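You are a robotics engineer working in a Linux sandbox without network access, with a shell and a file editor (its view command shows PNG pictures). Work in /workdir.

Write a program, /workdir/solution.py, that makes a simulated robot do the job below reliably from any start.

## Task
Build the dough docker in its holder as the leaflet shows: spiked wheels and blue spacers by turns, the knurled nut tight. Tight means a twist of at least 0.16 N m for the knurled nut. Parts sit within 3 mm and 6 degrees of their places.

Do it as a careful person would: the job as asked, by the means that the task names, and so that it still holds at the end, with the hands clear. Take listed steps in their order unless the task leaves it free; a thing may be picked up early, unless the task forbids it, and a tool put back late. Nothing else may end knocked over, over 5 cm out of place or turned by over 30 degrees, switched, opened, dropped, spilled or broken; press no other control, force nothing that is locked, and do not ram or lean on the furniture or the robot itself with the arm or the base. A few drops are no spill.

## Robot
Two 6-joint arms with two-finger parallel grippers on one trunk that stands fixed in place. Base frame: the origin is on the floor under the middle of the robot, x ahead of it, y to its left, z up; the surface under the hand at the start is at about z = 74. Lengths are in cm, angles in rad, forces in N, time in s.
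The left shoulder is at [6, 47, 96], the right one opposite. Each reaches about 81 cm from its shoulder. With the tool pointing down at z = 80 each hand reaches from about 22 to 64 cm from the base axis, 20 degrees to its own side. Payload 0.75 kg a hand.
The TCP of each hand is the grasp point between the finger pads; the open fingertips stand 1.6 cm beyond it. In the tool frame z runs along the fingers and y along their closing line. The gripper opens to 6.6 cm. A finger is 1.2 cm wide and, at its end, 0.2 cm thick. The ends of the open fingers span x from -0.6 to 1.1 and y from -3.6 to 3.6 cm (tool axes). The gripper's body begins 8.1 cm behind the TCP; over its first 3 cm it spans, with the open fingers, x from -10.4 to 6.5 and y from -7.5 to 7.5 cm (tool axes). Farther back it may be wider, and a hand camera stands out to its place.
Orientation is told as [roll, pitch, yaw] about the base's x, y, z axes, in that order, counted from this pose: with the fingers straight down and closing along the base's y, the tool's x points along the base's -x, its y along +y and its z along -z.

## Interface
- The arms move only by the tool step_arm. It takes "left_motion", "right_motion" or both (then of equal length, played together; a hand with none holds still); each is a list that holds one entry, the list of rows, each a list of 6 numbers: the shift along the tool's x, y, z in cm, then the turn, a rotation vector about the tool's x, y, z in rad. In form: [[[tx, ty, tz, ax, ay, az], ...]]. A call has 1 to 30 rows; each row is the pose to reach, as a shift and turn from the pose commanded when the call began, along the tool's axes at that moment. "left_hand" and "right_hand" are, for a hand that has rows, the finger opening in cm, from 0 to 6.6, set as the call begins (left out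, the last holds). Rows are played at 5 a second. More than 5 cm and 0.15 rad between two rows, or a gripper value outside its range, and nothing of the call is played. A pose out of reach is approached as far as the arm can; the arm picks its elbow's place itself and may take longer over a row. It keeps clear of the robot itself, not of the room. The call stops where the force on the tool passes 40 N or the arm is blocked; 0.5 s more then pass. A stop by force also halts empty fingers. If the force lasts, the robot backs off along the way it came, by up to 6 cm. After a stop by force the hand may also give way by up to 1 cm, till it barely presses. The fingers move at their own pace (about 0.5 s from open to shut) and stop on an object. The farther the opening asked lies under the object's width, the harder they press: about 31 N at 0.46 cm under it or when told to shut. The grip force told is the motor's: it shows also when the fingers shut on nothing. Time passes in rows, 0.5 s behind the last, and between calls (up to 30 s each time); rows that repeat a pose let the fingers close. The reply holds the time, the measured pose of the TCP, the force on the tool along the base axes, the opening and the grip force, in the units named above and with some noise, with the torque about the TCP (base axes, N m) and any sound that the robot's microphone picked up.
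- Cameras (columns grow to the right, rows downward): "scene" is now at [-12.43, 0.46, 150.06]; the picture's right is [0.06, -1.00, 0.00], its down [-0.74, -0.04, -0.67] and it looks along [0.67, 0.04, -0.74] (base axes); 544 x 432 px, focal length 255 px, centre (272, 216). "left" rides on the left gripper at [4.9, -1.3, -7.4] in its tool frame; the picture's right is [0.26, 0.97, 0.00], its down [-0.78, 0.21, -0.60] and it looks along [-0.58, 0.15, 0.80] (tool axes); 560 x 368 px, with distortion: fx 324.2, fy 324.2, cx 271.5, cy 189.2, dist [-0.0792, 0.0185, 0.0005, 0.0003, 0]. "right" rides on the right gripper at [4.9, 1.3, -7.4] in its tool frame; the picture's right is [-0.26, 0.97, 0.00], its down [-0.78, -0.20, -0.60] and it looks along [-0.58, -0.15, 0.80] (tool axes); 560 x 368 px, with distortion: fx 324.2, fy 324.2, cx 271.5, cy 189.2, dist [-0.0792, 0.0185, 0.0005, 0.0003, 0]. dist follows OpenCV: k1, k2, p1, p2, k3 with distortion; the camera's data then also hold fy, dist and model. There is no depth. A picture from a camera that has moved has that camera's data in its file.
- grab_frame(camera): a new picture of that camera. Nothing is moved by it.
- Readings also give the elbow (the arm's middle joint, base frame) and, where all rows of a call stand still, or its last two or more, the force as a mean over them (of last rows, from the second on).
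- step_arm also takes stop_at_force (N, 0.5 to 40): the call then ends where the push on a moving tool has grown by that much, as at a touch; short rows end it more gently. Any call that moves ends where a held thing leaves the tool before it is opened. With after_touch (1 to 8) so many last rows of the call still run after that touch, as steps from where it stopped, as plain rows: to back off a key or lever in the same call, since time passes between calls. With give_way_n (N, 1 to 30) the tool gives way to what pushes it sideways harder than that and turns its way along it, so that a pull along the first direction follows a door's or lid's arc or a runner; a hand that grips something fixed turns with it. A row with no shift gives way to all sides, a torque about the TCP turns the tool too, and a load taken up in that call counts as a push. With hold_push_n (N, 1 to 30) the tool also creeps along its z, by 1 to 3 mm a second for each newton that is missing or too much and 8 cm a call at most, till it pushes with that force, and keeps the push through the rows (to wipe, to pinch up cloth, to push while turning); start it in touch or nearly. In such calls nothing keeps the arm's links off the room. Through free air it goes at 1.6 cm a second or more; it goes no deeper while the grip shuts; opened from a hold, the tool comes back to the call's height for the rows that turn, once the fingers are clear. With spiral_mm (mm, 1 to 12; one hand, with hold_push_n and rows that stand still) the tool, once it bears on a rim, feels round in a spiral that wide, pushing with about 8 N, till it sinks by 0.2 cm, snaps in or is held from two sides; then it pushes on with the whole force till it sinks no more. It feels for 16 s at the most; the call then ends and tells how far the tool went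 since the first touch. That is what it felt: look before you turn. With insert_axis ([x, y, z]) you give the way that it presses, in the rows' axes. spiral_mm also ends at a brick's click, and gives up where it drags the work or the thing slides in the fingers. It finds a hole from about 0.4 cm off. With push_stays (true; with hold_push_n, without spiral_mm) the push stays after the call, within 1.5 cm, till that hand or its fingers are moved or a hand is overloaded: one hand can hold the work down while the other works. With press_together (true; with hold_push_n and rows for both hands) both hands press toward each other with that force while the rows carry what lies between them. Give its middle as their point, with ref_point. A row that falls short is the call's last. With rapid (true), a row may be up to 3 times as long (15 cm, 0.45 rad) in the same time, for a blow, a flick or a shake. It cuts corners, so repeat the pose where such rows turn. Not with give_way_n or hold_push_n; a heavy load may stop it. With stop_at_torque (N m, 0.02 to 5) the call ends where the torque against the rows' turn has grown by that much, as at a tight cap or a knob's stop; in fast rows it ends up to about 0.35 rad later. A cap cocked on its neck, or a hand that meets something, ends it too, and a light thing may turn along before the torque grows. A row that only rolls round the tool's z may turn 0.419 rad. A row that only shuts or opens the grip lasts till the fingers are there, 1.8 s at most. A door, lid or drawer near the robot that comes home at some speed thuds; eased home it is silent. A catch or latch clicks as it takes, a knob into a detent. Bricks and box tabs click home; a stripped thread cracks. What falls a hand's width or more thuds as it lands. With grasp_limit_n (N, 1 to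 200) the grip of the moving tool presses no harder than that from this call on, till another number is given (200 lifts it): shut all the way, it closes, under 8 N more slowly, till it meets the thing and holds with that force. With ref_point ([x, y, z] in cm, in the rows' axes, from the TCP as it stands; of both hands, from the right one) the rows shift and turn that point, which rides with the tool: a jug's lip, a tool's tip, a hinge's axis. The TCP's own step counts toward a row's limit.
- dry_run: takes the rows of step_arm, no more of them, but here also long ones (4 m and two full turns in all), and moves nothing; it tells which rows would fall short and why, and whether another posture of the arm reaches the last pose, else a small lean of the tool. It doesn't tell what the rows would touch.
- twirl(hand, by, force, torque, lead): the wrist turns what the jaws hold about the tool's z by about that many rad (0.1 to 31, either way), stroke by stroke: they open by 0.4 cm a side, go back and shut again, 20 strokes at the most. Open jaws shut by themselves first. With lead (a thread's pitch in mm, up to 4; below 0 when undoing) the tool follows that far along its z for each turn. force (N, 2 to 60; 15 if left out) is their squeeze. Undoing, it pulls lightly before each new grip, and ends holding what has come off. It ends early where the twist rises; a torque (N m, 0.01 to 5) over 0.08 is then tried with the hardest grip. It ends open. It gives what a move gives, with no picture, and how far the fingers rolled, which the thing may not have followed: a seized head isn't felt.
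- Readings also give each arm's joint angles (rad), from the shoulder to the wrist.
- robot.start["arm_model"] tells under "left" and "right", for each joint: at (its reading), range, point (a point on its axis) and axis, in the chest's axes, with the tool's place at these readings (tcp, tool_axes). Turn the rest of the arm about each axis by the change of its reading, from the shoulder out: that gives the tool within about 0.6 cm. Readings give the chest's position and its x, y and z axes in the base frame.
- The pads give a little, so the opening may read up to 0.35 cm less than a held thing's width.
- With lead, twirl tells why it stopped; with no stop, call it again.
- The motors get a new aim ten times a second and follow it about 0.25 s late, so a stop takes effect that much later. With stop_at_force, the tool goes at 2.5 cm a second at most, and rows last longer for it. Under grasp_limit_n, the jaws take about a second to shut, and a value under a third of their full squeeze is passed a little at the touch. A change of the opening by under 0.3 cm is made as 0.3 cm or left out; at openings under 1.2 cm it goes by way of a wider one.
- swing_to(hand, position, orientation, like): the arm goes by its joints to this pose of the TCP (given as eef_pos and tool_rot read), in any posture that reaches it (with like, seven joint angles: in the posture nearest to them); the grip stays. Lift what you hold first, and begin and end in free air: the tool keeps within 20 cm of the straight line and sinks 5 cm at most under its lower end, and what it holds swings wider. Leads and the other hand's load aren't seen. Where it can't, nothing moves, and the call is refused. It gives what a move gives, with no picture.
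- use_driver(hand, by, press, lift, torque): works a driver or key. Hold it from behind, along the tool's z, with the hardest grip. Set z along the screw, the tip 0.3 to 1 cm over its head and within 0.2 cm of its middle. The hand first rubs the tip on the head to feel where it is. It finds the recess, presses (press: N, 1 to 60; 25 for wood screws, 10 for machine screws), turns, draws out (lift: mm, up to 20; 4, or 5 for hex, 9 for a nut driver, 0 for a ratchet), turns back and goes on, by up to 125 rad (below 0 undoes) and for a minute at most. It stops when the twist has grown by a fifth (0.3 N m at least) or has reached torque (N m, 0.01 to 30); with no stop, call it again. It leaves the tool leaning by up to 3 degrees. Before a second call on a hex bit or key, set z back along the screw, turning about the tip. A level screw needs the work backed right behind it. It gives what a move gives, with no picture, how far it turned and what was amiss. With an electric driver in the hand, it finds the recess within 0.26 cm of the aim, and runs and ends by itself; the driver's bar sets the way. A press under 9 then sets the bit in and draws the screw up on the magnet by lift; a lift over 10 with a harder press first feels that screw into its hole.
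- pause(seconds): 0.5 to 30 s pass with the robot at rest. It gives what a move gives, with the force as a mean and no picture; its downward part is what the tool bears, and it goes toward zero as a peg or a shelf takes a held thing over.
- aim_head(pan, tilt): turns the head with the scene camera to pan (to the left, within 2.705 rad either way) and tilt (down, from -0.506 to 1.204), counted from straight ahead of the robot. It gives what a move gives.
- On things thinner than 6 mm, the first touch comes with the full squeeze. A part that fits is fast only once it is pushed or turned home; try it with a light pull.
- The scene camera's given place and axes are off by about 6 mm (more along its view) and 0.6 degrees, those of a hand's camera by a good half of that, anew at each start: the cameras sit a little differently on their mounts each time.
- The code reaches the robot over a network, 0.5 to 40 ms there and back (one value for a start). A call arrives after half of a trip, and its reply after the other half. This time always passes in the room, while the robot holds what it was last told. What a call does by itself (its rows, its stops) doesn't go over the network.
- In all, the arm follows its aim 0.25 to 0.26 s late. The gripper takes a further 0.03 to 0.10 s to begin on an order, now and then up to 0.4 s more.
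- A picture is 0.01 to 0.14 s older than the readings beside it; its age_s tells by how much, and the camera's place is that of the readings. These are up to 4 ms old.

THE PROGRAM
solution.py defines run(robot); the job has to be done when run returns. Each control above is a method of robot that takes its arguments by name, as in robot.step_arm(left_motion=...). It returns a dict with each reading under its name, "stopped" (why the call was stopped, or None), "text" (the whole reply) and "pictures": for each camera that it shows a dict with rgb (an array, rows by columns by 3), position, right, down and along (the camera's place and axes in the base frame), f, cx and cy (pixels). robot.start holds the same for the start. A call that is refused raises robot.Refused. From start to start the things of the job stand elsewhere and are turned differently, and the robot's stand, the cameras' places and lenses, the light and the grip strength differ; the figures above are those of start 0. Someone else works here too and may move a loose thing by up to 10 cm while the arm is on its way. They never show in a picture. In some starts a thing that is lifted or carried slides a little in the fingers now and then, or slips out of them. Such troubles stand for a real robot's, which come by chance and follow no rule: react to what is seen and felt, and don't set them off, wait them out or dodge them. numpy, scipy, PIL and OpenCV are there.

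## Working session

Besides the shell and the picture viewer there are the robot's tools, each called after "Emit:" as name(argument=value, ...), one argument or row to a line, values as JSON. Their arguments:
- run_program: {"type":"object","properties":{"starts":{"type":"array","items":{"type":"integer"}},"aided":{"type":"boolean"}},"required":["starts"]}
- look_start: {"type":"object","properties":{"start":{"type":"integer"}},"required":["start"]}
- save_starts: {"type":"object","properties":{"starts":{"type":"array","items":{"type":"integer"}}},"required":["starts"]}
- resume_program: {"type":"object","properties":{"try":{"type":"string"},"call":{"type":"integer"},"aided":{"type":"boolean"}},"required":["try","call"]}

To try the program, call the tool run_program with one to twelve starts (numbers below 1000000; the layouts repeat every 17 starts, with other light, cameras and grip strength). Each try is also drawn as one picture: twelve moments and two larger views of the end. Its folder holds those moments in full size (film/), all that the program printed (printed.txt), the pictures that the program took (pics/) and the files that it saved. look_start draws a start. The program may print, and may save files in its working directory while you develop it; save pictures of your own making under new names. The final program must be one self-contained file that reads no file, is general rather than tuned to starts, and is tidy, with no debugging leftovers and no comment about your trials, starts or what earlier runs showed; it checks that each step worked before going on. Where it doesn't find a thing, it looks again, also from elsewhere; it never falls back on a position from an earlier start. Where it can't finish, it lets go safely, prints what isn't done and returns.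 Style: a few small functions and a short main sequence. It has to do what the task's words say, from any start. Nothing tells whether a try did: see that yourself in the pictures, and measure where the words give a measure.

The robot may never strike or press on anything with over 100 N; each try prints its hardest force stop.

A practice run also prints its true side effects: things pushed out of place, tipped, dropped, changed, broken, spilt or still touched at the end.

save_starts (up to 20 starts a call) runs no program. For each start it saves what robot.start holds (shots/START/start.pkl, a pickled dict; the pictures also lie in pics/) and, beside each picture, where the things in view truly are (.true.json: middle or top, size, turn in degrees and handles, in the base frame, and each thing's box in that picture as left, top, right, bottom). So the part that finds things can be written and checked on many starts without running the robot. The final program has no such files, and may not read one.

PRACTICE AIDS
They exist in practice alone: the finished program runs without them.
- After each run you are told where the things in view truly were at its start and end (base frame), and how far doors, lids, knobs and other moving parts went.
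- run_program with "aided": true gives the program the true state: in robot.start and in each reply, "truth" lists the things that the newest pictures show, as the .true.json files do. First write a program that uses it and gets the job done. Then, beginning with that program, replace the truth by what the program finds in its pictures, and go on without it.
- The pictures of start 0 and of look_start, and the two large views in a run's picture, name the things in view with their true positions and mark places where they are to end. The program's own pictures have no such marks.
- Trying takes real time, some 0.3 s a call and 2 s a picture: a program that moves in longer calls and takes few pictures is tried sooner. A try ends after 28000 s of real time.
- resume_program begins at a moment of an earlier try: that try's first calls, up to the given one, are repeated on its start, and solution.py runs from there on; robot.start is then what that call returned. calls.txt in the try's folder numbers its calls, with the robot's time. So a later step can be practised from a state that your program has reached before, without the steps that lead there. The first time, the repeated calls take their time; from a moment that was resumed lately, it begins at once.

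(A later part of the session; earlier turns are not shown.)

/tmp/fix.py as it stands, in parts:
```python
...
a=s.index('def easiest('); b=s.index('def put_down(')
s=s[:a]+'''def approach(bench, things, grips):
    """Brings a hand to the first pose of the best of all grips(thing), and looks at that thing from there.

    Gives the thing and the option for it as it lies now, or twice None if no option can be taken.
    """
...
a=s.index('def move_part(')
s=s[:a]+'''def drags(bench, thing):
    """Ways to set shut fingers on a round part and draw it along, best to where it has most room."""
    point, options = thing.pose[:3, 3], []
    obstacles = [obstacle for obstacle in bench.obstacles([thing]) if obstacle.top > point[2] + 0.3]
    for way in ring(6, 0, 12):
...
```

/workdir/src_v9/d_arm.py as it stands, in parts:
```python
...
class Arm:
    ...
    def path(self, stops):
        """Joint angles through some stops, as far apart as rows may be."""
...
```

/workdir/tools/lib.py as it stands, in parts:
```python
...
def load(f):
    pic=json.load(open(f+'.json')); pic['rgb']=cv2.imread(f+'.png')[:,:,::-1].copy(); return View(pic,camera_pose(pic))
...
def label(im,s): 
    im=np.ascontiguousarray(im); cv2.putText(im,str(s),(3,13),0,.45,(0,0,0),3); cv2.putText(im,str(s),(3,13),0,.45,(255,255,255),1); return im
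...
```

```bash
cd /workdir; cat src/k_frame.py src/l_thread.py src/m_nut.py src/n_main.py
```

```text
# ---------------------------------------------------------------- the frame

HANDLE_WIDTH, AXLE_WIDTH = 2.6, 1.0
TILTS = np.linspace(-0.24, 0.24, 7)  # by which the frame may have turned about its handle


def handle_grips(thing, arm):
    """Ways to take the lying frame by the near end of its handle."""
    frame = thing.pose @ thing.kind.lying
    point = np.r_[apply(frame, (9.9, 0, HANDLE_Z))[:2], thing.pose[2, 3]]
    grips = [(abs(lean) + flip, table_grip(point, heading(frame) + flip * np.pi, lean))
             for lean in (-0.7, -0.5, -0.25, 0, 0.25, 0.5) for flip in (0, 1)]
    return [Option(cost, arm, [grip @ shift(z=-9), grip], HANDLE_WIDTH) for cost, grip in grips]


def hold_out(bench, giver, grips):
    """Turns the frame upright where the other hand can take it by one of the grips."""
    taker, options = bench.other(giver), []
    for point in block((34, 41), (-9, 0, 9), (TABLE + 24, TABLE + 29)):
        for yaw in YAWS:
            for tilt in (0, -0.3, 0.3):
                frame = upright(point, yaw) @ turn(x=tilt)
                pose = frame @ inverse(giver.held.pose)
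                if giver.reaches(pose) and any(
                        all(taker.reaches(stop, 1.5) for stop in [frame @ grip] + beside(taker, frame @ grip, point))
                        for grip in grips):
                    options.append(Option(10 * abs(tilt), giver, [pose, pose @ HOVER @ HOVER]))
    option = bench.choose(options)
    if option is None:
        raise Unfinished("no place to hand the frame over")
    bench.travel(giver, option.poses[0])


def hand_over(bench, giver):
    """Passes the frame from the hand that has its handle to the other, which takes the top of its axle."""
    taker = bench.other(giver)
    grips = top_grips(bench, taker, bench.seat)
    hold_out(bench, giver, grips)
    frame = giver.pose @ giver.held.pose
    option = bench.choose([Option(0, taker, beside(taker, frame @ grip, frame[:3, 3]) + [frame @ grip], AXLE_WIDTH)
                           for grip in grips], [giver.held])
    if option is None:
        raise Unfinished("no way to take the frame by its axle")
    grip = inverse(frame) @ option.poses[2]
    frame[:3, 3], view = sight_tip(bench, taker, option.poses, frame[:3, 3], 3.5)
    fit = best_of(view.fit(placed(PINCH, FRAME_FROM_ABOVE), frame @ turn(x=tilt), [0.1, 0.1, 0.15, 0.06, 0.025, 0.025],
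                           (12, 8, 5, 3, 2)) for tilt in TILTS)
    if fit.support > 0.55:
        frame[:3, :3] = fit.pose[:3, :3]
    taker.slide(frame @ grip @ HOVER)
    take(taker, frame @ grip, AXLE_WIDTH, 0)
    taker.held = Thing(FRAME, inverse(taker.pose) @ frame)
    withdraw(giver, OPEN)
    giver.slide(giver.pose @ HOVER)


def sight_frame(bench, arm):
    """The poses of the frame in the hand and of its seat, from one picture by that hand."""
    view, pinch = arm.look(), arm.pose @ arm.held.pose @ PINCH
    frame = best_of(view.fit(FRAME_FROM_ABOVE, pinch @ turn(x=tilt) @ turn(z=yaw) @ shift(z=drop),
                             [0.08, 0.25, 0.3, 0.05, 0.012, 0.1], (12, 8, 5, 3, 2))
                    for tilt, yaw, drop in block(TILTS, np.linspace(-0.3, 0.3, 5), (0, -0.7)))
    view.hide(FRAME.solids, frame.pose @ inverse(PINCH), 2)
    view.hide(finger_solids(arm.opening), arm.pose)
    holder = view.seek(HOLDER.solids, bench.holder.pose, [0.5, 0.5, 0.15, 0.01, 0.01, 0.02], 0.8)
    if frame.support < 0.42 or holder.support < 0.6:
        raise Unfinished("the frame is not to be seen over the holder")
    holder = view.fit([Solid(PLATE)] + HOLDER.solids[1:3], holder.pose, [0.3, 0.3, 0.02] + [1e-4] * 3, (5, 3, 2))
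    socket = apply(holder.pose @ SOCKET, (0, 0, RING_TOP))
    return (inverse(arm.pose) @ frame.pose @ inverse(PINCH),
            upright(socket, heading(holder.pose)) @ shift(z=-RING_TOP) @ inverse(SOCKET) @ SEAT)


def is_seated(bench, arm):
    """Whether the frame in a hand is seen to be upright, with its foot down in the socket."""
    with suppress(Unfinished):
        held, seat = sight_frame(bench, arm)
        off = step_between(seat @ shift(z=FOOT), arm.pose @ held @ shift(z=FOOT))
        return norm(off[:2]) < 1.2 and off[2] < 0.75 and norm(off[3:5]) < 0.11
    return False


def insert(bench, arm):
    """Sets the frame's foot on the socket's rim at a slant, and sweeps it across till it drops in."""
    def at(along, high, slant=0.0, aside=0.0):
        side = np.sign(apply(inverse(seat), arm.shoulder)[0])
        return seat @ shift(side * along, aside, FOOT + high) @ turn(y=side * slant) @ shift(z=-FOOT) @ inverse(held)

    held, seat = arm.held.pose, bench.seat
    nearer = (arm.shoulder - seat[:3, 3]) * (1, 1, 0)
    bench.travel(arm, shift(*5 * nearer / norm(nearer)) @ at(0, 10.5))
    for aside in (0, 0, 0.15, -0.15, 0, 0.25, -0.25):
        for _ in range(4):
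            held, seat = sight_frame(bench, arm)
            if arm.miss(at(3, 5)) < 0.7:
                break
            arm.slide(at(3, 5))
        for high in (3.6, 2.9, 2.3):
            arm.slide(at(-0.45, high, 0.06, aside))
        for along, high, slant, pitch in ((-0.45, 1, 0.06, 0.7), (0.9, 0.7, 0.06, 0.25), (0, 0.1, 0, 0.25)):
            arm.slide(at(along, high, slant, aside), free=False, pitch=pitch)
        if is_seated(bench, arm):
            return
        arm.slide(at(0, 4), free=False)
        arm.slide(at(3, 5))
    raise Unfinished("the frame's foot did not go into the socket")


def set_frame(bench):
    """Takes the frame up by its handle, hands it over, sets it in the holder and sees that it stands there."""
    if bench.frame_is_out():
        holding = next((arm for arm in bench.arms if arm.held), None)
        if holding and holding.held.kind is not FRAME:
            put_down(bench, holding, holding)
            holding = None
        if holding:
            giver = holding if holding.opening > 1.5 * AXLE_WIDTH else bench.other(holding)
        else:
            giver = bench.free_arms(bench.lying(FRAME)[0].pose[:3, 3])[0]
        taker = bench.other(giver)
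        bring_holder(bench, taker)
        if not (holding or pick(bench, bench.lying(FRAME), lambda thing: handle_grips(thing, giver))):
            raise Unfinished("no way to grip the frame")
        if giver.held:
            hand_over(bench, giver)
        insert(bench, taker)
        withdraw(taker, AXLE_WIDTH)
    tip = bench.seat[:3, 3]
    option = bench.choose([Option(0, arm, beside(arm, tool(tip, yaw, 0.4), tip))
                           for arm in bench.arms for yaw in YAWS])
    if option is None:
        raise Unfinished("no arm reaches the axle")
    sight_tip(bench, option.arm, option.poses, tip)
    bench.built.append(FRAME)


# ---------------------------------------------------------------- wheels and spacers

def over_axle(bench, arm, held):
    """The best way to hold a part level at the axle: two poses beside the tip, then on it and down the axle."""
    tip = bench.seat[:3, 3]
    poses = [upright(tip, yaw) @ inverse(held) for yaw in YAWS]
    return bench.choose([Option(0, arm, beside(arm, pose, tip) + [pose, lifted(pose, -5)]) for pose in poses], [bench.holder])


def fetch(bench, kind):
    """Has a hand hold a part of this kind such that it can put it on the axle; gives that arm."""
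    def grips(thing):
        return part_grips(thing, ways if thing.kind is kind else [])

    for arm in bench.arms:
        if arm.held:
            return arm
    ways = [(onward.cost + 2 * abs(lean - 0.4), arm, lean) for arm in bench.arms for lean in LEANS
            if (onward := over_axle(bench, arm, inverse(table_grip(np.zeros(3), 0, lean))))]
    if not ways:
        raise Unfinished("no arm reaches the axle")
    for _ in range(5):
        if arm := pick(bench, bench.lying(kind), grips):
            return arm
        move_part(bench, bench.lying(kind), min(ways, key=lambda way: way[0])[1])
    raise Unfinished(f"no {kind.name} has come to lie upright and in reach")


def aim_at_tip(bench, arm):
    """Sights the tip and the held part; gives the pose that sets the part on the tip."""
    option = over_axle(bench, arm, arm.held.pose)
    if option is None:
        raise Unfinished(f"no way to hold the {arm.held.kind.name} over the axle")
    tip, view = sight_tip(bench, arm, option.poses, bench.seat[:3, 3])
    fit = view.seek(arm.held.kind.solids, arm.pose @ arm.held.pose, [0.3] * 3 + [0.03, 0.03, 0.1], 0.4, (16, 10, 6, 3, 2))
    if fit.support < 0.55:
        raise Unfinished(f"the {arm.held.kind.name} is not to be seen in the hand")
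    arm.held.pose = inverse(arm.pose) @ fit.pose
    return upright(tip, heading(option.poses[2] @ arm.held.pose)) @ inverse(arm.held.pose)


def slip_on(bench, arm):
    """Lowers the held part over the tip, trying a little aside if it does not sink; gives the pose at the tip."""
    for aside in np.r_[np.zeros((2, 3)), ring(0.13, 0, 3), -ring(0.13, 0, 3)]:
        goal = shift(*aside) @ aim_at_tip(bench, arm)
        for height in (1.7, 1.0):
            arm.slide(lifted(goal, height), pitch=2.5)
        arm.settle(lifted(goal, 0.4))
        if arm.sink(lifted(goal, -0.7)) < 0.5 and arm.sink(lifted(goal, -1.2)) < 0.95:
            return goal
        arm.slide(lifted(goal, 3))
    raise Unfinished(f"the {arm.held.kind.name} did not go over the tip")


def guide_down(bench, arm, depth):
    """Guides the held part some way down the axle, righting the frame if that leans, and lets it drop."""
    goal, kind = slip_on(bench, arm), arm.held.kind
    back = bench.way_upright((goal @ arm.held.pose)[:3, 3], 0.75)
    way = back * (norm(back) > 0.4) - (0, 0, depth)
    for share in (0.55, 1):
        if arm.sink(shift(*share * way) @ goal) > 0.85:
            arm.slide(lifted(goal, 3))
            raise Unfinished(f"the {kind.name} did not slide down the axle")
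    arm.let_go(wide(2 * kind.radius))
    arm.slide(lifted(goal, 4))


def tops_stack(bench, kind, height):
    """Whether the top of the stack is seen to be blue for a spacer, and spiked but not blue for a wheel."""
    top = bench.seat @ shift(z=height)
    for slant in (0.3, 0.6, 0):
        if view := bench.look_at(top[:3, 3], 15 - height, slant):
            pixels = view.project(apply(top, [ring(radius, 0) for radius in (0.7, 1.0, 1.3)]))
            is_blue = np.mean(sample(view.colour, pixels)[..., 2] > 0.4) > 0.12
            spiked = (view.seek(WHEEL.solids, lifted(top, -WHEEL.height) @ turn(z=yaw), [0.5, 0.5, 0.15, 0.02, 0.02, 0.1], 0.8)
                      .support > 0.45 for yaw in WHEEL.turns[::2])
            if is_blue if kind is SPACER else not is_blue and any(spiked):
                return True
    return False


def thread_part(bench):
    """Puts the next part on the axle, unless one has fallen onto it, and sees that it lies on top."""
    kind, top = ORDER[len(bench.built)], bench.stack_top
    if not (bench.missing()[kind.name] and tops_stack(bench, kind, top + kind.height)):
        guide_down(bench, fetch(bench, kind), min(5, -top - 0.5))
        if not tops_stack(bench, kind, top + kind.height) and search(bench):
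            raise Unfinished(f"the {kind.name} is not on the axle")
    bench.built.append(kind)


# ---------------------------------------------------------------- the nut

NUT_WIDTH, STROKE = 2 * NUT.radius, 2.85
NUT_FOOT = -1.05  # under the tip, halfway down the thread
NUT_GRIP = np.array([0, 0, 2.1])  # the TCP over the nut's foot, with the fingertips clear of the top wheel
TIGHT = 0.18  # N m over the twist of the freely running nut


def seat_nut(bench):
    """Sets the nut on the tip, where it stays without the hand."""
    arm = fetch(bench, NUT)
    slip_on(bench, arm)
    arm.sink(arm.pose)
    arm.let_go(wide(NUT_WIDTH))
    arm.slide(lifted(arm.pose, 4))


def across(bench, arm):
    """The angle of the last joint at which the fingers close across the holder."""
    return (arm.joints_for(tool(bench.seat[:3, 3], heading(bench.seat)))[5] + np.pi / 2) % np.pi - np.pi / 2


def sight_nut(bench, arm, guess, roll):
    """Opens the hand, turns it to roll and finds the nut between the fingers."""
    arm.grip(OPEN)
    arm.roll(roll)
    fit = bench.look(arm).seek(NUT.solids, shift(*guess), [0.4] * 3 + [0.04, 0.04, 0.1], 1.0, (16, 10, 6, 3, 2))
    if fit.support < (0.68 if bench.loose() else 0.5) or abs(fit.pose[2, 3] - bench.seat[2, 3] - NUT_FOOT) > 1.1:
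        arm.slide(lifted(arm.pose, 4))
        raise Unfinished("the nut is not to be seen on the axle")
    return fit.pose[:3, 3]


def grip_nut(arm, place, roll, within, force):
    arm.settle(straight_down(arm, place + NUT_GRIP, roll), within)
    shut_on(arm, NUT_WIDTH, grasp_limit_n=force)


def straighten(bench, arm, nut, within):
    """Rights the frame, which a twist tilts, by shutting the fingers where the nut belongs; gives the nut's place."""
    for slack in np.linspace(0, 0.1, 6):
        nut = sight_nut(bench, arm, nut, across(bench, arm))
        back = bench.way_upright(nut)
        if norm(back) < within + slack:
            return nut
        grip_nut(arm, nut + back, across(bench, arm), 0.08, 25)
    withdraw(arm, OPEN)
    raise Unfinished("the frame does not stay upright")


def twist_home(arm, running):
    """Twists the gripped nut slowly till the readings show it tight, or it has turned too far for that."""
    twists = [0, 0]
    for _ in range(24):
        arm.play([arm.aim @ turn(z=0.025)] * 2)
        twists.append(arm.twist - running)
        if np.mean(twists[-3:]) > TIGHT:
            return True
    return False


def screw_down(bench, arm, nut):
    """Turns the nut stroke by stroke till it is stopped, then twists it tight; gives its place."""
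    runs = []
    for stroke in range(14):
        nut = sight_nut(bench, arm, nut, -STROKE)
        bench.way_upright(nut)
        grip_nut(arm, nut, -STROKE, 0.2, 25)
        if arm.roll(STROKE, pace=0.2, stop_at_torque=0.12, **({"hold_push_n": 4} if stroke == 0 else {})):
            runs.append(arm.twist)
            if stroke:
                bench.built = ORDER
        else:
            grip_nut(arm, straighten(bench, arm, nut, 0.25), across(bench, arm), 0.15, 200)
            if twist_home(arm, np.median(runs or 0.06)):
                return nut
    withdraw(arm, OPEN)
    raise Unfinished("the nut did not get tight")


def fit_nut(bench):
    """Puts the nut on, unless it is, and tightens it, leaving the frame upright."""
    if bench.lying(NUT) or any(arm.held for arm in bench.arms):
        seat_nut(bench)
    nut = apply(bench.seat, (0, 0, NUT_FOOT))
    option = bench.choose([Option(0, arm, [arm.eased(straight_down(arm, nut + (0, 0, 5.5), across(bench, arm)), nut)]
                                  + [straight_down(arm, nut + NUT_GRIP, roll) for roll in np.linspace(-2.5, 2.5, 9)], OPEN)
                           for arm in bench.arms], [bench.holder])
    if option is None:
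        raise Unfinished("no arm can turn the nut")
    arm = option.arm
    bench.travel(arm, option.poses[0], OPEN)
    nut = sight_nut(bench, arm, nut, across(bench, arm))
    arm.slide(straight_down(arm, nut + NUT_GRIP, across(bench, arm)))
    nut = screw_down(bench, arm, straighten(bench, arm, nut, 0.4))
    straighten(bench, arm, nut, 0.1)
    withdraw(arm, OPEN)


# ---------------------------------------------------------------- the job

def recover(bench, setbacks):
    """Looks over the bench again; after every second setback a held part is laid down, to be gripped anew."""
    bench.shunned += [arm.joints for arm in bench.arms if arm.miss(arm.rest) > 5]
    if bench.holder:
        bench.note(locate_holder(bench))
        calibrate(bench, bench.free_arms(bench.holder.pose[:3, 3])[0], 1)
        for arm in bench.arms:
            if arm.held and arm.opening > 1.5 * AXLE_WIDTH and setbacks % 2 == 0:
                put_down(bench, arm, arm)
        search(bench)


def attempt(bench, step):
    for setbacks in range(7):
        try:
            if setbacks:
                recover(bench, setbacks)
            step(bench)
            bench.shunned = []
            return
        except (Unfinished, bench.robot.Refused) as trouble:
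            print("Setback:", trouble)
    raise Unfinished


def clear_hands(bench):
    for arm in bench.arms:
        with suppress(Unfinished, bench.robot.Refused):
            if arm.held:
                put_down(bench, arm, arm)
        with suppress(Unfinished, bench.robot.Refused):
            bench.park(arm)


STEPS = [("find the things", survey), ("set the frame in the holder", set_frame),
         *[(f"put on {kind.name} {number // 2 + 1}", thread_part) for number, kind in enumerate(STACK)],
         ("put on the nut and tighten it", fit_nut)]


def run(robot):
    bench = Bench(robot)
    for number, (_, step) in enumerate(STEPS):
        try:
            attempt(bench, step)
        except Unfinished:
            print("Not done:", "; ".join(name for name, _ in STEPS[number:]))
            break
    else:
        print("The dough docker is built and its nut is tight.")
    clear_hands(bench)
```

```bash
cd /workdir; cat runs/053_start1000/printed.txt; ls runs/053_start1000/pics | grep png | sed -n '60,200p' | tr '\n' ' '; cat dev/harness.py; cat dev/all.py; cat tools/lib.py
```

```text
Setback: the holder is not where it was
Setback: the fingers did not get hold
Setback: found no good grip on the spacer
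Setback: the wheel is not where it was
Setback: the wheel is not where it was
Setback: the wheel is not where it was
The dough docker is built and its nut is tight.
373_left.png 380_left.png 385_left.png 387_left.png 389_left.png 400_left.png 402_left.png 415_left.png 417_left.png 427_left.png 429_left.png 443_left.png 446_left.png 448_left.png 451_right.png 461_right.png 463_right.png 477_right.png 480_left.png 491_left.png 493_left.png 507_left.png 511_right.png 522_right.png 524_right.png 538_right.png 542_left.png 552_left.png 554_left.png 568_left.png 571_right.png 583_right.png 585_right.png 599_right.png 602_left.png 604_scene.png 606_left.png 608_left.png 610_scene.png 612_left.png 614_left.png 616_scene.png 618_left.png 620_left.png 631_left.png 633_left.png 644_left.png 647_right.png 659_right.png 661_right.png 674_left.png 678_left.png 681_left.png 688_left.png 698_left.png 703_left.png 710_left.png 716_left.png 721_left.png 728_left.png 738_left.png 
# ================================================================ development harness
import pickle, io, base64, time, traceback, zlib, sys
np.set_printoptions(precision=2,suppress=True,linewidth=170)
LOG=[]; DEV=dict(n=0,truth=[],clock=0,bench=None)
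class Proxy:
    def __init__(s,robot): s.robot=robot; s.start=robot.start; s.Refused=robot.Refused; DEV['truth']=robot.start.get('truth',[])
    def __getattr__(s,name):
        f=getattr(s.robot,name)
        def call(**k):
            r=f(**k); DEV['n']+=1; DEV['clock']=r.get('clock',DEV['clock']); DEV['reply']=r; DEV['truth']=r.get('truth',DEV['truth'])
            for p in r.get('pictures',{}).values(): p['n']=DEV['n']; p['cam']=k.get('camera')
            LOG.append(('call',DEV['n'],name,k,{a:b for a,b in r.items() if a!='pictures'}))
            if r.get('stopped') or 'out of reach' in r['text'] or 'sound' in r['text'].lower(): say('  !!',name,r.get('stopped'),[l[:160] for l in r['text'].split('\n') if 'reach' in l or 'sound' in l.lower()])
            return r
        return call
import builtins
TRACE=open('trace.txt','w')
def say(*a):
    builtins.print(f"[{DEV['n']} {DEV['clock']:.0f}s]",*a,file=TRACE,flush=True)
def true(name,near=None):
    T=[t for t in DEV['truth'] if name in t['name']]
    if near is not None: T.sort(key=lambda t:norm(np.array(t['centre'][:2])-np.array(near)[:2]))
    return T
def brief(t): return t['name'].split()[-1],t['centre'],t['yaw'],t['tilt']
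_fit=View.fit
def fit_logged(s,solids,guess,spread,*a,**k):
    f=_fit(s,solids,guess,spread,*a,**k)
    LOG.append(('fit',s.picture.get('n'),s.picture.get('cam'),s.pose.copy(),zlib.compress(s.hidden.tobytes()),[tuple(x) for x in solids],guess,f.pose,f.support,next(n for n in (sys._getframe(k).f_code.co_name for k in (1,2,3,4,5,6,7)) if n not in ('seek','<listcomp>','<genexpr>','best_of','fit_logged'))))
    return f
View.fit=fit_logged
_look=Arm.look
def look_logged(s):
    v=_look(s); LOG.append(('look',v.picture['n'],s.side,s.joints.copy(),s.opening,v.pose.copy(),s.pose,{k:x for k,x in v.picture.items() if k!='rgb'},DEV['truth'])); return v
Arm.look=look_logged
def _shared(): return dict(HOLDER=HOLDER,WHEEL=WHEEL,SPACER=SPACER,NUT=NUT,F0=LYING_FRAMES[0],F1=LYING_FRAMES[1],FRAME=FRAME,S1=RESTS['spacer'][1],N1=RESTS['nut'][1],N2=RESTS['nut'][2])
def freeze(o):
    if isinstance(o,Proxy): return ('@','robot')
    for k,v in _shared().items():
        if o is v: return ('@',k)
    if isinstance(o,tuple) and hasattr(o,'_fields'): return ('@nt',type(o).__name__,[freeze(x) for x in o])
    if isinstance(o,Arm): return ('@',o.side)
    if isinstance(o,Thing): return ('@nt','Thing',[freeze(o.kind),o.pose])
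    if isinstance(o,list): return [freeze(x) for x in o]
    return o
def thaw(o,env):
    if isinstance(o,tuple) and len(o) and isinstance(o[0],str) and o[0]=='@': return env[o[1]]
    if isinstance(o,tuple) and len(o) and isinstance(o[0],str) and o[0]=='@nt': return globals()[o[1]](*[thaw(x,env) for x in o[2]])
    if isinstance(o,list): return [thaw(x,env) for x in o]
    return o
def mark(b,label,**extra):
    fz=lambda d:{k:freeze(v) for k,v in d.items() if k!='reply'}
    open(f"cp_{DEV['n']}.bin",'wb').write(zlib.compress(pickle.dumps((DEV['n'],fz(b.__dict__),fz(b.left.__dict__),fz(b.right.__dict__),fz(extra)))))
    say('== mark',label)
def restore(robot,blob):
    n,B,L,R,extra=pickle.loads(zlib.decompress(blob)); DEV['n']=n
    b=Bench.__new__(Bench); env=dict(_shared(),robot=robot,left=Arm.__new__(Arm),right=Arm.__new__(Arm))
    for o,d in ((b,B),(env['left'],L),(env['right'],R)): o.__dict__.update({k:thaw(v,env) for k,v in d.items()})
    b.left.errors=b.state[:12]; b.right.errors=b.state[12:24]
    if robot is not None and 'left_eef_pos' in robot.start:
        for a in b.arms: a.read(robot.start)
    DEV.update({k:thaw(v,env) for k,v in extra.items()})
    return b
import functools
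def trace(name,after=None,before=None,cls=None):
    f=getattr(cls,name) if cls else globals()[name]
    @functools.wraps(f)
    def g(*a,**k):
        if before: say(name,*before(*a,**k))
        r=f(*a,**k)
        if after:
            try: say(' ',name,*after(r,*a,**k))
            except Exception as e: say(' ',name,'trace error',repr(e))
        return r
    setattr(cls,name,g) if cls else globals().__setitem__(name,g)
def tr(name,near=None):
    T=true(name,near)
    if near is not None and len(near)>2: T.sort(key=lambda t:norm(np.array(t['centre'])-near))
    return brief(T[0])[1:] if T else None
def force(arm): return DEV['reply'].get(arm.side+'_contact_force')
def hp(b): return b.holder.pose[:2,3],round(np.degrees(heading(b.holder.pose)),1),'true',tr('holder')
def sup(k=1):
    best={}
    for e in LOG[::-1]:
        if e[0]=='look': break
        if e[0]=='fit': best[len(e[5])]=max(best.get(len(e[5]),0),round(float(e[8]),2))
    return best
def lean(p): return round(float(np.arccos(-p[2,2])*np.sign(p[2,0])),2)
def traces():
    trace('calibrate',lambda r,b,a,n:(a.side,*hp(b)))
    trace('locate_holder',lambda r,b:hp(b))
    trace('learn_from_holder',lambda r,b,a,v:(r,sup()),cls=Bench)
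    trace('search',lambda r,b:(r,dict(Counter(t.kind.name for t in b.things))))
    trace('measure',lambda r,b,a,t:(a.side,'lean',lean(a.pose),r.kind.name,[k is r.kind for k in RESTS[r.kind.name]].index(True),sup(),r.pose[:3,3],'moved',round(norm(r.pose[:2,3]-t.pose[:2,3]),1),'true',tr(r.kind.name,r.pose[:2,3])))
    trace('shut_on',lambda r,a,w,**k:(w,a.opening,DEV['reply'][a.side+'_gripper_force']))
    trace('follow',lambda r,a,*x,**k:(r,a.pose[:3,3],force(a)),cls=Arm) if 0 else 0
    trace('land',lambda r,a,g,*f:((a.pose-g)[:3,3],force(a),[(round(e[4][a.side+'_eef_pos'][2]-DEV['reply'][a.side+'_eef_pos'][2],2),e[4][a.side+'_contact_force'][2]) for e in LOG[-5:-1] if e[0]=='call' and e[2]=='step_arm']),cls=Arm)
    trace('put_down',lambda r,b,*a:(b.things[-1].pose[:2,3],))
    trace('plan_pull',lambda r,b,t:(r[0],[(x.kind.name,x.pose[:2,3]) for x in r[2]]))
    trace('pull',lambda r,b,w:hp(b),lambda b,w:(w,*hp(b)))
    trace('hand_over',lambda r,b,g:(lean(b.other(g).pose),apply(b.other(g).pose@b.other(g).held.pose,(9.1,0,-8)),tr('frame')))
    trace('find_tip',lambda r,v,g,h:(r[0],'off',r[0]-g,'score',round(float(r[1]),2)))
    trace('sight_frame',lambda r,b,w:(sup(),step_between(r[1]@shift(z=FOOT),w.pose@r[0]@shift(z=FOOT))*(1,1,1,57.3,57.3,57.3),'in hand',step_between(w.held.pose@PINCH,r[0]@PINCH)*(1,1,1,57.3,57.3,57.3),'seat',r[1][:3,3],tr('frame')))
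    trace('is_seated',lambda r,b,a:(r,force(a)))
    trace('way_upright',lambda r,b,t,*w:(round(b.seat[:3,1]@(t-b.seat[:3,3]),2),round(norm(r),2)),cls=Bench)
    trace('settle',lambda r,a,g,*x:(r,(a.pose-g)[:3,3]),cls=Arm)
    trace('aim_at_tip',lambda r,b,a:(a.side,lean(a.pose),sup(),a.held.pose[:3,3],tr(a.held.kind.name,(a.pose@a.held.pose)[:3,3]),tr('frame')))
    trace('tops_stack',lambda r,b,k,h:(r,tr(k.name,apply(b.seat,(0,0,h-.6))),tr('frame')))
    trace('sight_nut',lambda r,b,a,g,h:(sup(),r,tr('nut'),tr('frame')))
    trace('twist_home',lambda r,a,run:(r,run,[e[4][a.side+'_torque'][2] for e in LOG[-26:] if e[0]=='call' and len(e[3].get(a.side+'_motion',[[]])[0])==2]))
    _roll=Arm.roll
    def roll(a,x,*o,**k):
        r=_roll(a,x,*o,**k)
        if k: say('  stroke',r,round(a.twist,2),round(a.joints[5],2),a.pose[:3,3],force(a),a.opening)
        return r
    Arm.roll=roll
    def marked(name):
        f=globals()[name]
        def g(b,*a): r=f(b,*a); mark(b,name,step=1); return r
        globals()[name]=g
    marked('bring_holder'); marked('hand_over')
    _seat=seat_nut
    def seat(b): _seat(b); mark(b,'seat_nut',step=len(STEPS)-1)
    globals()['seat_nut']=seat
    _sink=Arm.sink
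    def sink(a,g):
        r=_sink(a,g)
        if sys._getframe(1).f_code.co_name!='land': say('    sink',round(r,2),(a.pose-g)[:3,3],force(a),tr('frame') if a.held and a.held.kind is FRAME else '')
        return r
    Arm.sink=sink
    _pr=print
    def pr(*a,**k):
        if a and a[0]=='Setback:':
            e=a[1]; say('SETBACK',e,'@','>'.join(f.name for f in traceback.extract_tb(e.__traceback__) if f.name!='g')); DEV['setbacks']=DEV.get('setbacks',0)+1
            if DEV['setbacks']>=DEV.get('limit',12): raise KeyError('too many setbacks')
        else: _pr(*a,**k)
    globals()['print']=pr
def steps(b,first=None,last=99):
    for k,(name,step) in list(enumerate(STEPS))[DEV.get('step',0) if first is None else first:last+1]:
        attempt(b,step); mark(b,name,step=k+1)
    clear_hands(b)
def run(robot):
    traces(); robot=Proxy(robot); t=time.time()
    try:
        b=restore(robot,base64.b64decode(CHECKPOINT)) if CHECKPOINT else Bench(robot)
        DEV['bench']=b; experiment(b)
    except Exception as e: traceback.print_exc(file=TRACE); builtins.print('ERROR',repr(e))
    say('end; real',round(time.time()-t),'cpu',round(time.process_time())); builtins.print('setbacks',DEV.get('setbacks',0))
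    pickle.dump(LOG,open('log.pkl','wb'))
def experiment(b): steps(b)
import sys,json,glob,pickle,time; sys.path.insert(0,'/workdir/tools')
exec(''.join(open(f).read() for f in sorted(glob.glob('/workdir/src/[a-y]_*.py'))))
from vis0 import tile
np.set_printoptions(precision=2,suppress=True,linewidth=170)
def load(f):
    pic=json.load(open(f+'.json')); pic['rgb']=cv2.imread(f+'.png')[:,:,::-1].copy(); return View(pic,camera_pose(pic))
def show(v,solids,pose,sc=3,span=2,pad=15,im=None,crop=True):
    if im is None: im=cv2.resize(v.picture['rgb'][:,:,::-1],None,fx=sc,fy=sc,interpolation=cv2.INTER_CUBIC)
    f=v.edges(solids,pose,span)
    if not f: return im
    P,px,n,g=f; u=v.project(P)
    for a,b,k in zip(u,px,g):
        cv2.circle(im,tuple(map(int,np.round(((a+.5)*sc-.5)*16))),12,(0,0,255) if k and norm(a-b)<1.2 else (0,255,255),-1,cv2.LINE_AA,4)
    if not crop: return im
    lo=np.maximum(u.min(0)-pad,0).astype(int)*sc; hi=(u.max(0)+pad).astype(int)*sc
    return im[lo[1]:hi[1],lo[0]:hi[0]]
class Fake:
    def __init__(s,start): s.start=start
def start(s): return pickle.load(open(f'/workdir/shots/{s}/start.pkl','rb'))
def things(s):
    th={}
    for f in glob.glob(f'/workdir/shots/{s}/pics/*.true.json'):
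        for t in json.load(open(f))['things']: th[(t['name'],tuple(t['centre']))]=t
    return list(th.values())
import zlib,os
def log(run): return pickle.load(open(f'/workdir/runs/{run}/log.pkl','rb'))
def looks(run,only=None):
    out={}; L=[e for e in log(run) if e[0]=='look']
    for side in ('left','right'):
        E=[e for e in L if e[2]==side]; F=sorted(glob.glob(f'/workdir/runs/{run}/pics/*_{side}.png'),key=lambda f:int(f.split('/')[-1].split('_')[0]))
        for e,f in zip(E,F[len(F)-len(E):]):
            _,n,side,joints,opening,pose,tcp,pic,truth=e
            if only is not None and n not in only: continue
            v=View(dict(pic,rgb=cv2.imread(f)[:,:,::-1].copy()),pose); v.hide(finger_solids(opening),tcp)
            v.side,v.joints,v.tcp,v.truth,v.opening,v.n,v.file=side,joints,tcp,truth,opening,n,f; out[n]=v
    return dict(sorted(out.items()))
def label(im,s): 
    im=np.ascontiguousarray(im); cv2.putText(im,str(s),(3,13),0,.45,(0,0,0),3); cv2.putText(im,str(s),(3,13),0,.45,(255,255,255),1); return im
def bundle(views,model,m,msig,poses,spread,spans=(10,6,4,3,2,2),extra=None):
    m0=np.array(m,float); m=m0.copy(); N=len(m); X=np.zeros((len(views),6))
    for span in spans:
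        obs=[]
        S=model(m); dS=[model(m+1e-3*e) for e in np.eye(N)]
        C=np.vstack([s.corners for s in S]); dC=np.array([np.vstack([s.corners for s in d])-C for d in dS])/1e-3
        for v,p,x in zip(views,poses,X):
            T=p@moved(x); rows=[]
            for k,s in enumerate(S):
                if s.edge is None: continue
                only=[t if j==k else t._replace(edge=None) for j,t in enumerate(S)]
                f=v.edges(only,T,span)
                if not f: continue
                P,px,n,g=f; P=apply(inverse(T),P[g])
                if not len(P): continue
                # point on segment between two corners
                c=s.corners; off=sum(len(t.corners) for t in S[:k]); loc=apply(inverse(v.pose)@T,c); h=cv2.convexHull((loc[:,:2]/loc[:,2:]*324).astype(np.float32),returnPoints=False)[:,0]; h2=np.roll(h,-1)
                d=c[h2]-c[h]; t=np.clip(((P[:,None]-c[h])*d).sum(2)/((d*d).sum(1)+1e-12),0,1); e=norm(c[h]+t[...,None]*d-P[:,None],axis=2).argmin(1); t=t[np.arange(len(P)),e][:,None]
                rows.append((P,dC[:,off+h[e]]*(1-t)+dC[:,off+h2[e]]*t,px[g],n[g]))
            obs.append((np.vstack([r[0] for r in rows]),np.concatenate([r[1] for r in rows],1),np.vstack([r[2] for r in rows]),np.vstack([r[3] for r in rows])))
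        mm=m.copy()
        def res(z):
            r=[]
            for v,p,x,(P,dP,px,n) in zip(views,poses,z[N:].reshape(-1,6),obs):
                r.append(((v.project(apply(p@moved(x),P+np.tensordot(z[:N]-mm,dP,1)))-px)*n).sum(1))
            return np.concatenate(r)
        z=np.r_[m,X.ravel()]; pr=1/np.r_[msig,np.tile(spread,len(views))]**2; z0=np.r_[m0,X.ravel()*0]
        for it in range(4):
            r=res(z); J=np.array([res(z+1e-5*e)-r for e in np.eye(len(z))])/1e-5; W=J/(1+(r/(span/3))**2)**2
            Cv=inverse(W@J.T+np.diag(pr)); z=z-Cv@(W@r+pr*(z-z0))
        m=z[:N]; X=z[N:].reshape(-1,6); print(span,round(float(np.median(abs(res(z)))),2),m)
    print('sd',np.sqrt(np.diag(Cv))[:N]*.5)
    return m,[p@moved(x) for p,x in zip(poses,X)]
def checkpoint(run,n):
    if 'restore' not in globals():
        h=open('/workdir/dev/harness.py').read(); exec(h.replace('View.fit=fit_logged','').replace('Arm.look=look_logged','').replace('def run(robot)','def run_(robot)').replace('precision=2','precision=3'),globals())
    return restore(None,open(f'/workdir/runs/{run}/cp_{n}.bin','rb').read())
def close():
    for run,n,t,f,pic,pose,tcp,opening in pickle.load(open('/workdir/v/close.pkl','rb')):
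        def view(f=f,pic=pic,pose=pose,tcp=tcp,opening=opening):
            v=View(dict(pic,rgb=cv2.imread(f)[:,:,::-1].copy()),pose); v.hide(finger_solids(opening),tcp); v.tcp=tcp; return v
        yield run,n,t,view
def crop(v,p,r=55,sc=2):
    c=v.project(np.array(p,float)); return cv2.resize(cv2.getRectSubPix(v.picture['rgb'][:,:,::-1].copy(),(2*r,2*r),tuple(map(float,c))),None,fx=sc,fy=sc,interpolation=cv2.INTER_CUBIC)[::-1,::-1]
```

```bash
cd /workdir; cat > tools/t70.py <<'E'
from lib import *
run=sys.argv[1]; names=sys.argv[2].split(','); sc=float(sys.argv[3]); cols=int(sys.argv[4])
ims=[]
for n in names:
    f=glob.glob(f'/workdir/runs/{run}/pics/{int(n):03d}_*.png')[0]
    im=cv2.imread(f); im=cv2.resize(im,(int(560*sc),int(368*sc)),interpolation=cv2.INTER_AREA)
    ims.append(label(im,os.path.basename(f)))
while len(ims)%cols: ims.append(np.zeros_like(ims[0]))
cv2.imwrite('/workdir/v/a.png',np.vstack([np.hstack(ims[i:i+cols]) for i in range(0,len(ims),cols)]))
E
ls runs/053_start1000/pics | grep png | sed -n '1,62p' | tr '\n' ' '; cd tools; python3 t70.py 053_start1000 400,402,415,417,427,429,443,446,448,451,461,463,477,480,491,493,507,511,522,524 0.7 4
```

```text
000_left.png 000_right.png 000_scene.png 003_left.png 006_right.png 007_scene.png 010_left.png 012_left.png 016_left.png 020_right.png 023_right.png 027_right.png 031_left.png 056_left.png 080_right.png 082_scene.png 084_right.png 087_right.png 089_right.png 093_left.png 097_right.png 100_left.png 103_left.png 106_right.png 110_left.png 135_right.png 155_right.png 170_scene.png 172_right.png 176_left.png 198_left.png 215_left.png 219_right.png 222_left.png 226_right.png 235_scene.png 237_right.png 241_left.png 243_left.png 245_left.png 248_left.png 250_scene.png 252_right.png 255_left.png 258_left.png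 261_right.png 282_right.png 297_scene.png 299_right.png 301_right.png 317_scene.png 319_right.png 322_left.png 339_scene.png 341_left.png 344_right.png 355_left.png 357_left.png 371_left.png 373_left.png 380_left.png 385_left.png 
```

View /workdir/v/a.png

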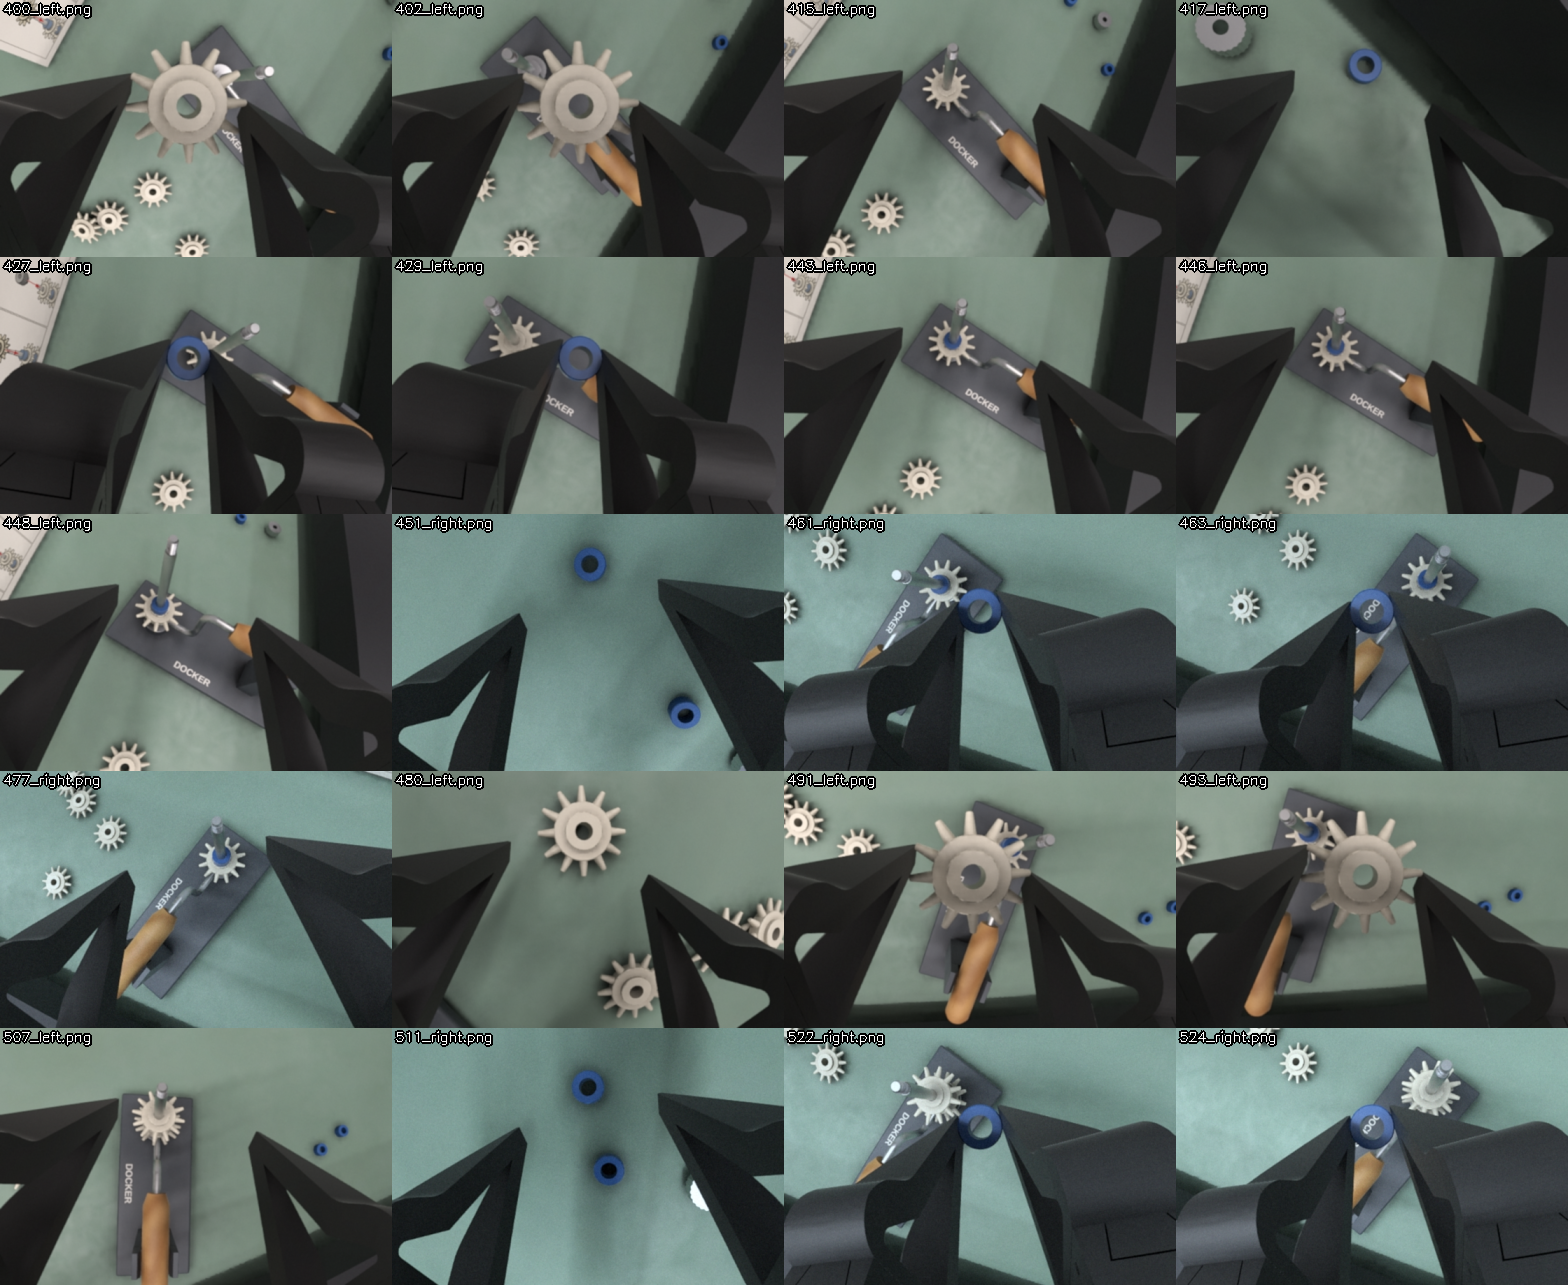

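```bash
cd /workdir/tools; cat > t71.py <<'E'
from lib import *
ims=[]
for n in ('443_left','446_left','448_left','507_left','477_right','400_left'):
    v=load('/workdir/runs/053_start1000/pics/'+n)
    b=v.colour[...,2]
    print(n,b.max(),(b>0.4).sum(), np.median(b))
    im=v.picture['rgb'][:,:,::-1].copy(); im2=im.copy(); im2[b>0.4]=(0,0,255)
    ims.append(np.hstack([im,im2]))
cv2.imwrite('/workdir/v/a.png',np.vstack([ims[0],ims[2],ims[5]]))
E
python3 t71.py
```

```text
443_left 0.7385042 235 0.01556015
446_left 0.7100313 198 0.01564598
448_left 1.3034244 470 0.015089273
507_left 1.2397082 533 0.019580364
477_right 0.89768887 387 0.16708839
400_left 1.0426257 209 0.006903887
```

View /workdir/v/a.png

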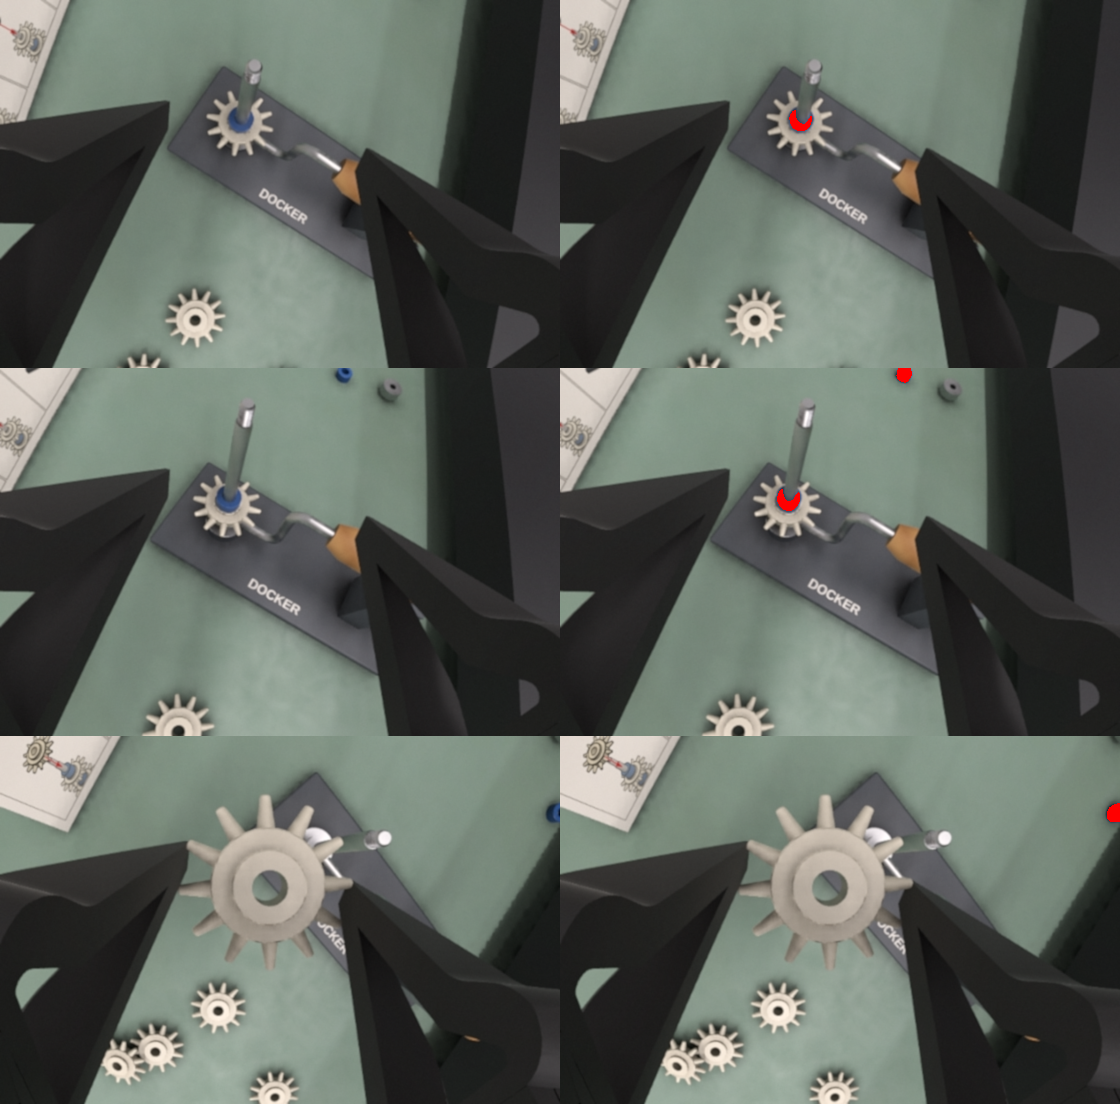

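```bash
cd /workdir/tools; python3 t70.py 053_start1000 7,31,56,82,93,110,170,176,198,215,222,235,241,243,245,248,250,255,258,297,317,339 0.7 4; grep -n -i -E "thud|sound|left the|stop" ../runs/053_start1000/calls.txt | head; sed -n '28,60p' ../runs/053_start1000/calls.txt | cut -c1-150
```

```text
28 66.7 s step_arm
29 67.6 s step_arm
30 68.5 s step_arm
31 69.4 s step_arm
32 70.9 s step_arm
33 72.4 s step_arm
34 74.7 s step_arm
35 76.8 s step_arm
36 77.7 s step_arm
37 78.6 s step_arm
38 79.5 s step_arm
39 80.4 s step_arm
40 81.3 s step_arm
41 82.6 s step_arm
42 84.1 s step_arm
43 88.3 s step_arm
44 88.3 s grab_frame
45 90.5 s step_arm
46 91.4 s step_arm
47 92.5 s step_arm
48 93.4 s step_arm
49 94.3 s step_arm
50 95.2 s step_arm
51 96.1 s step_arm
52 97.6 s step_arm
53 99.1 s step_arm
54 100.4 s step_arm
55 102.5 s step_arm
56 103.4 s step_arm
57 104.3 s step_arm
58 105.2 s step_arm
59 106.1 s step_arm
60 107.6 s step_arm
```

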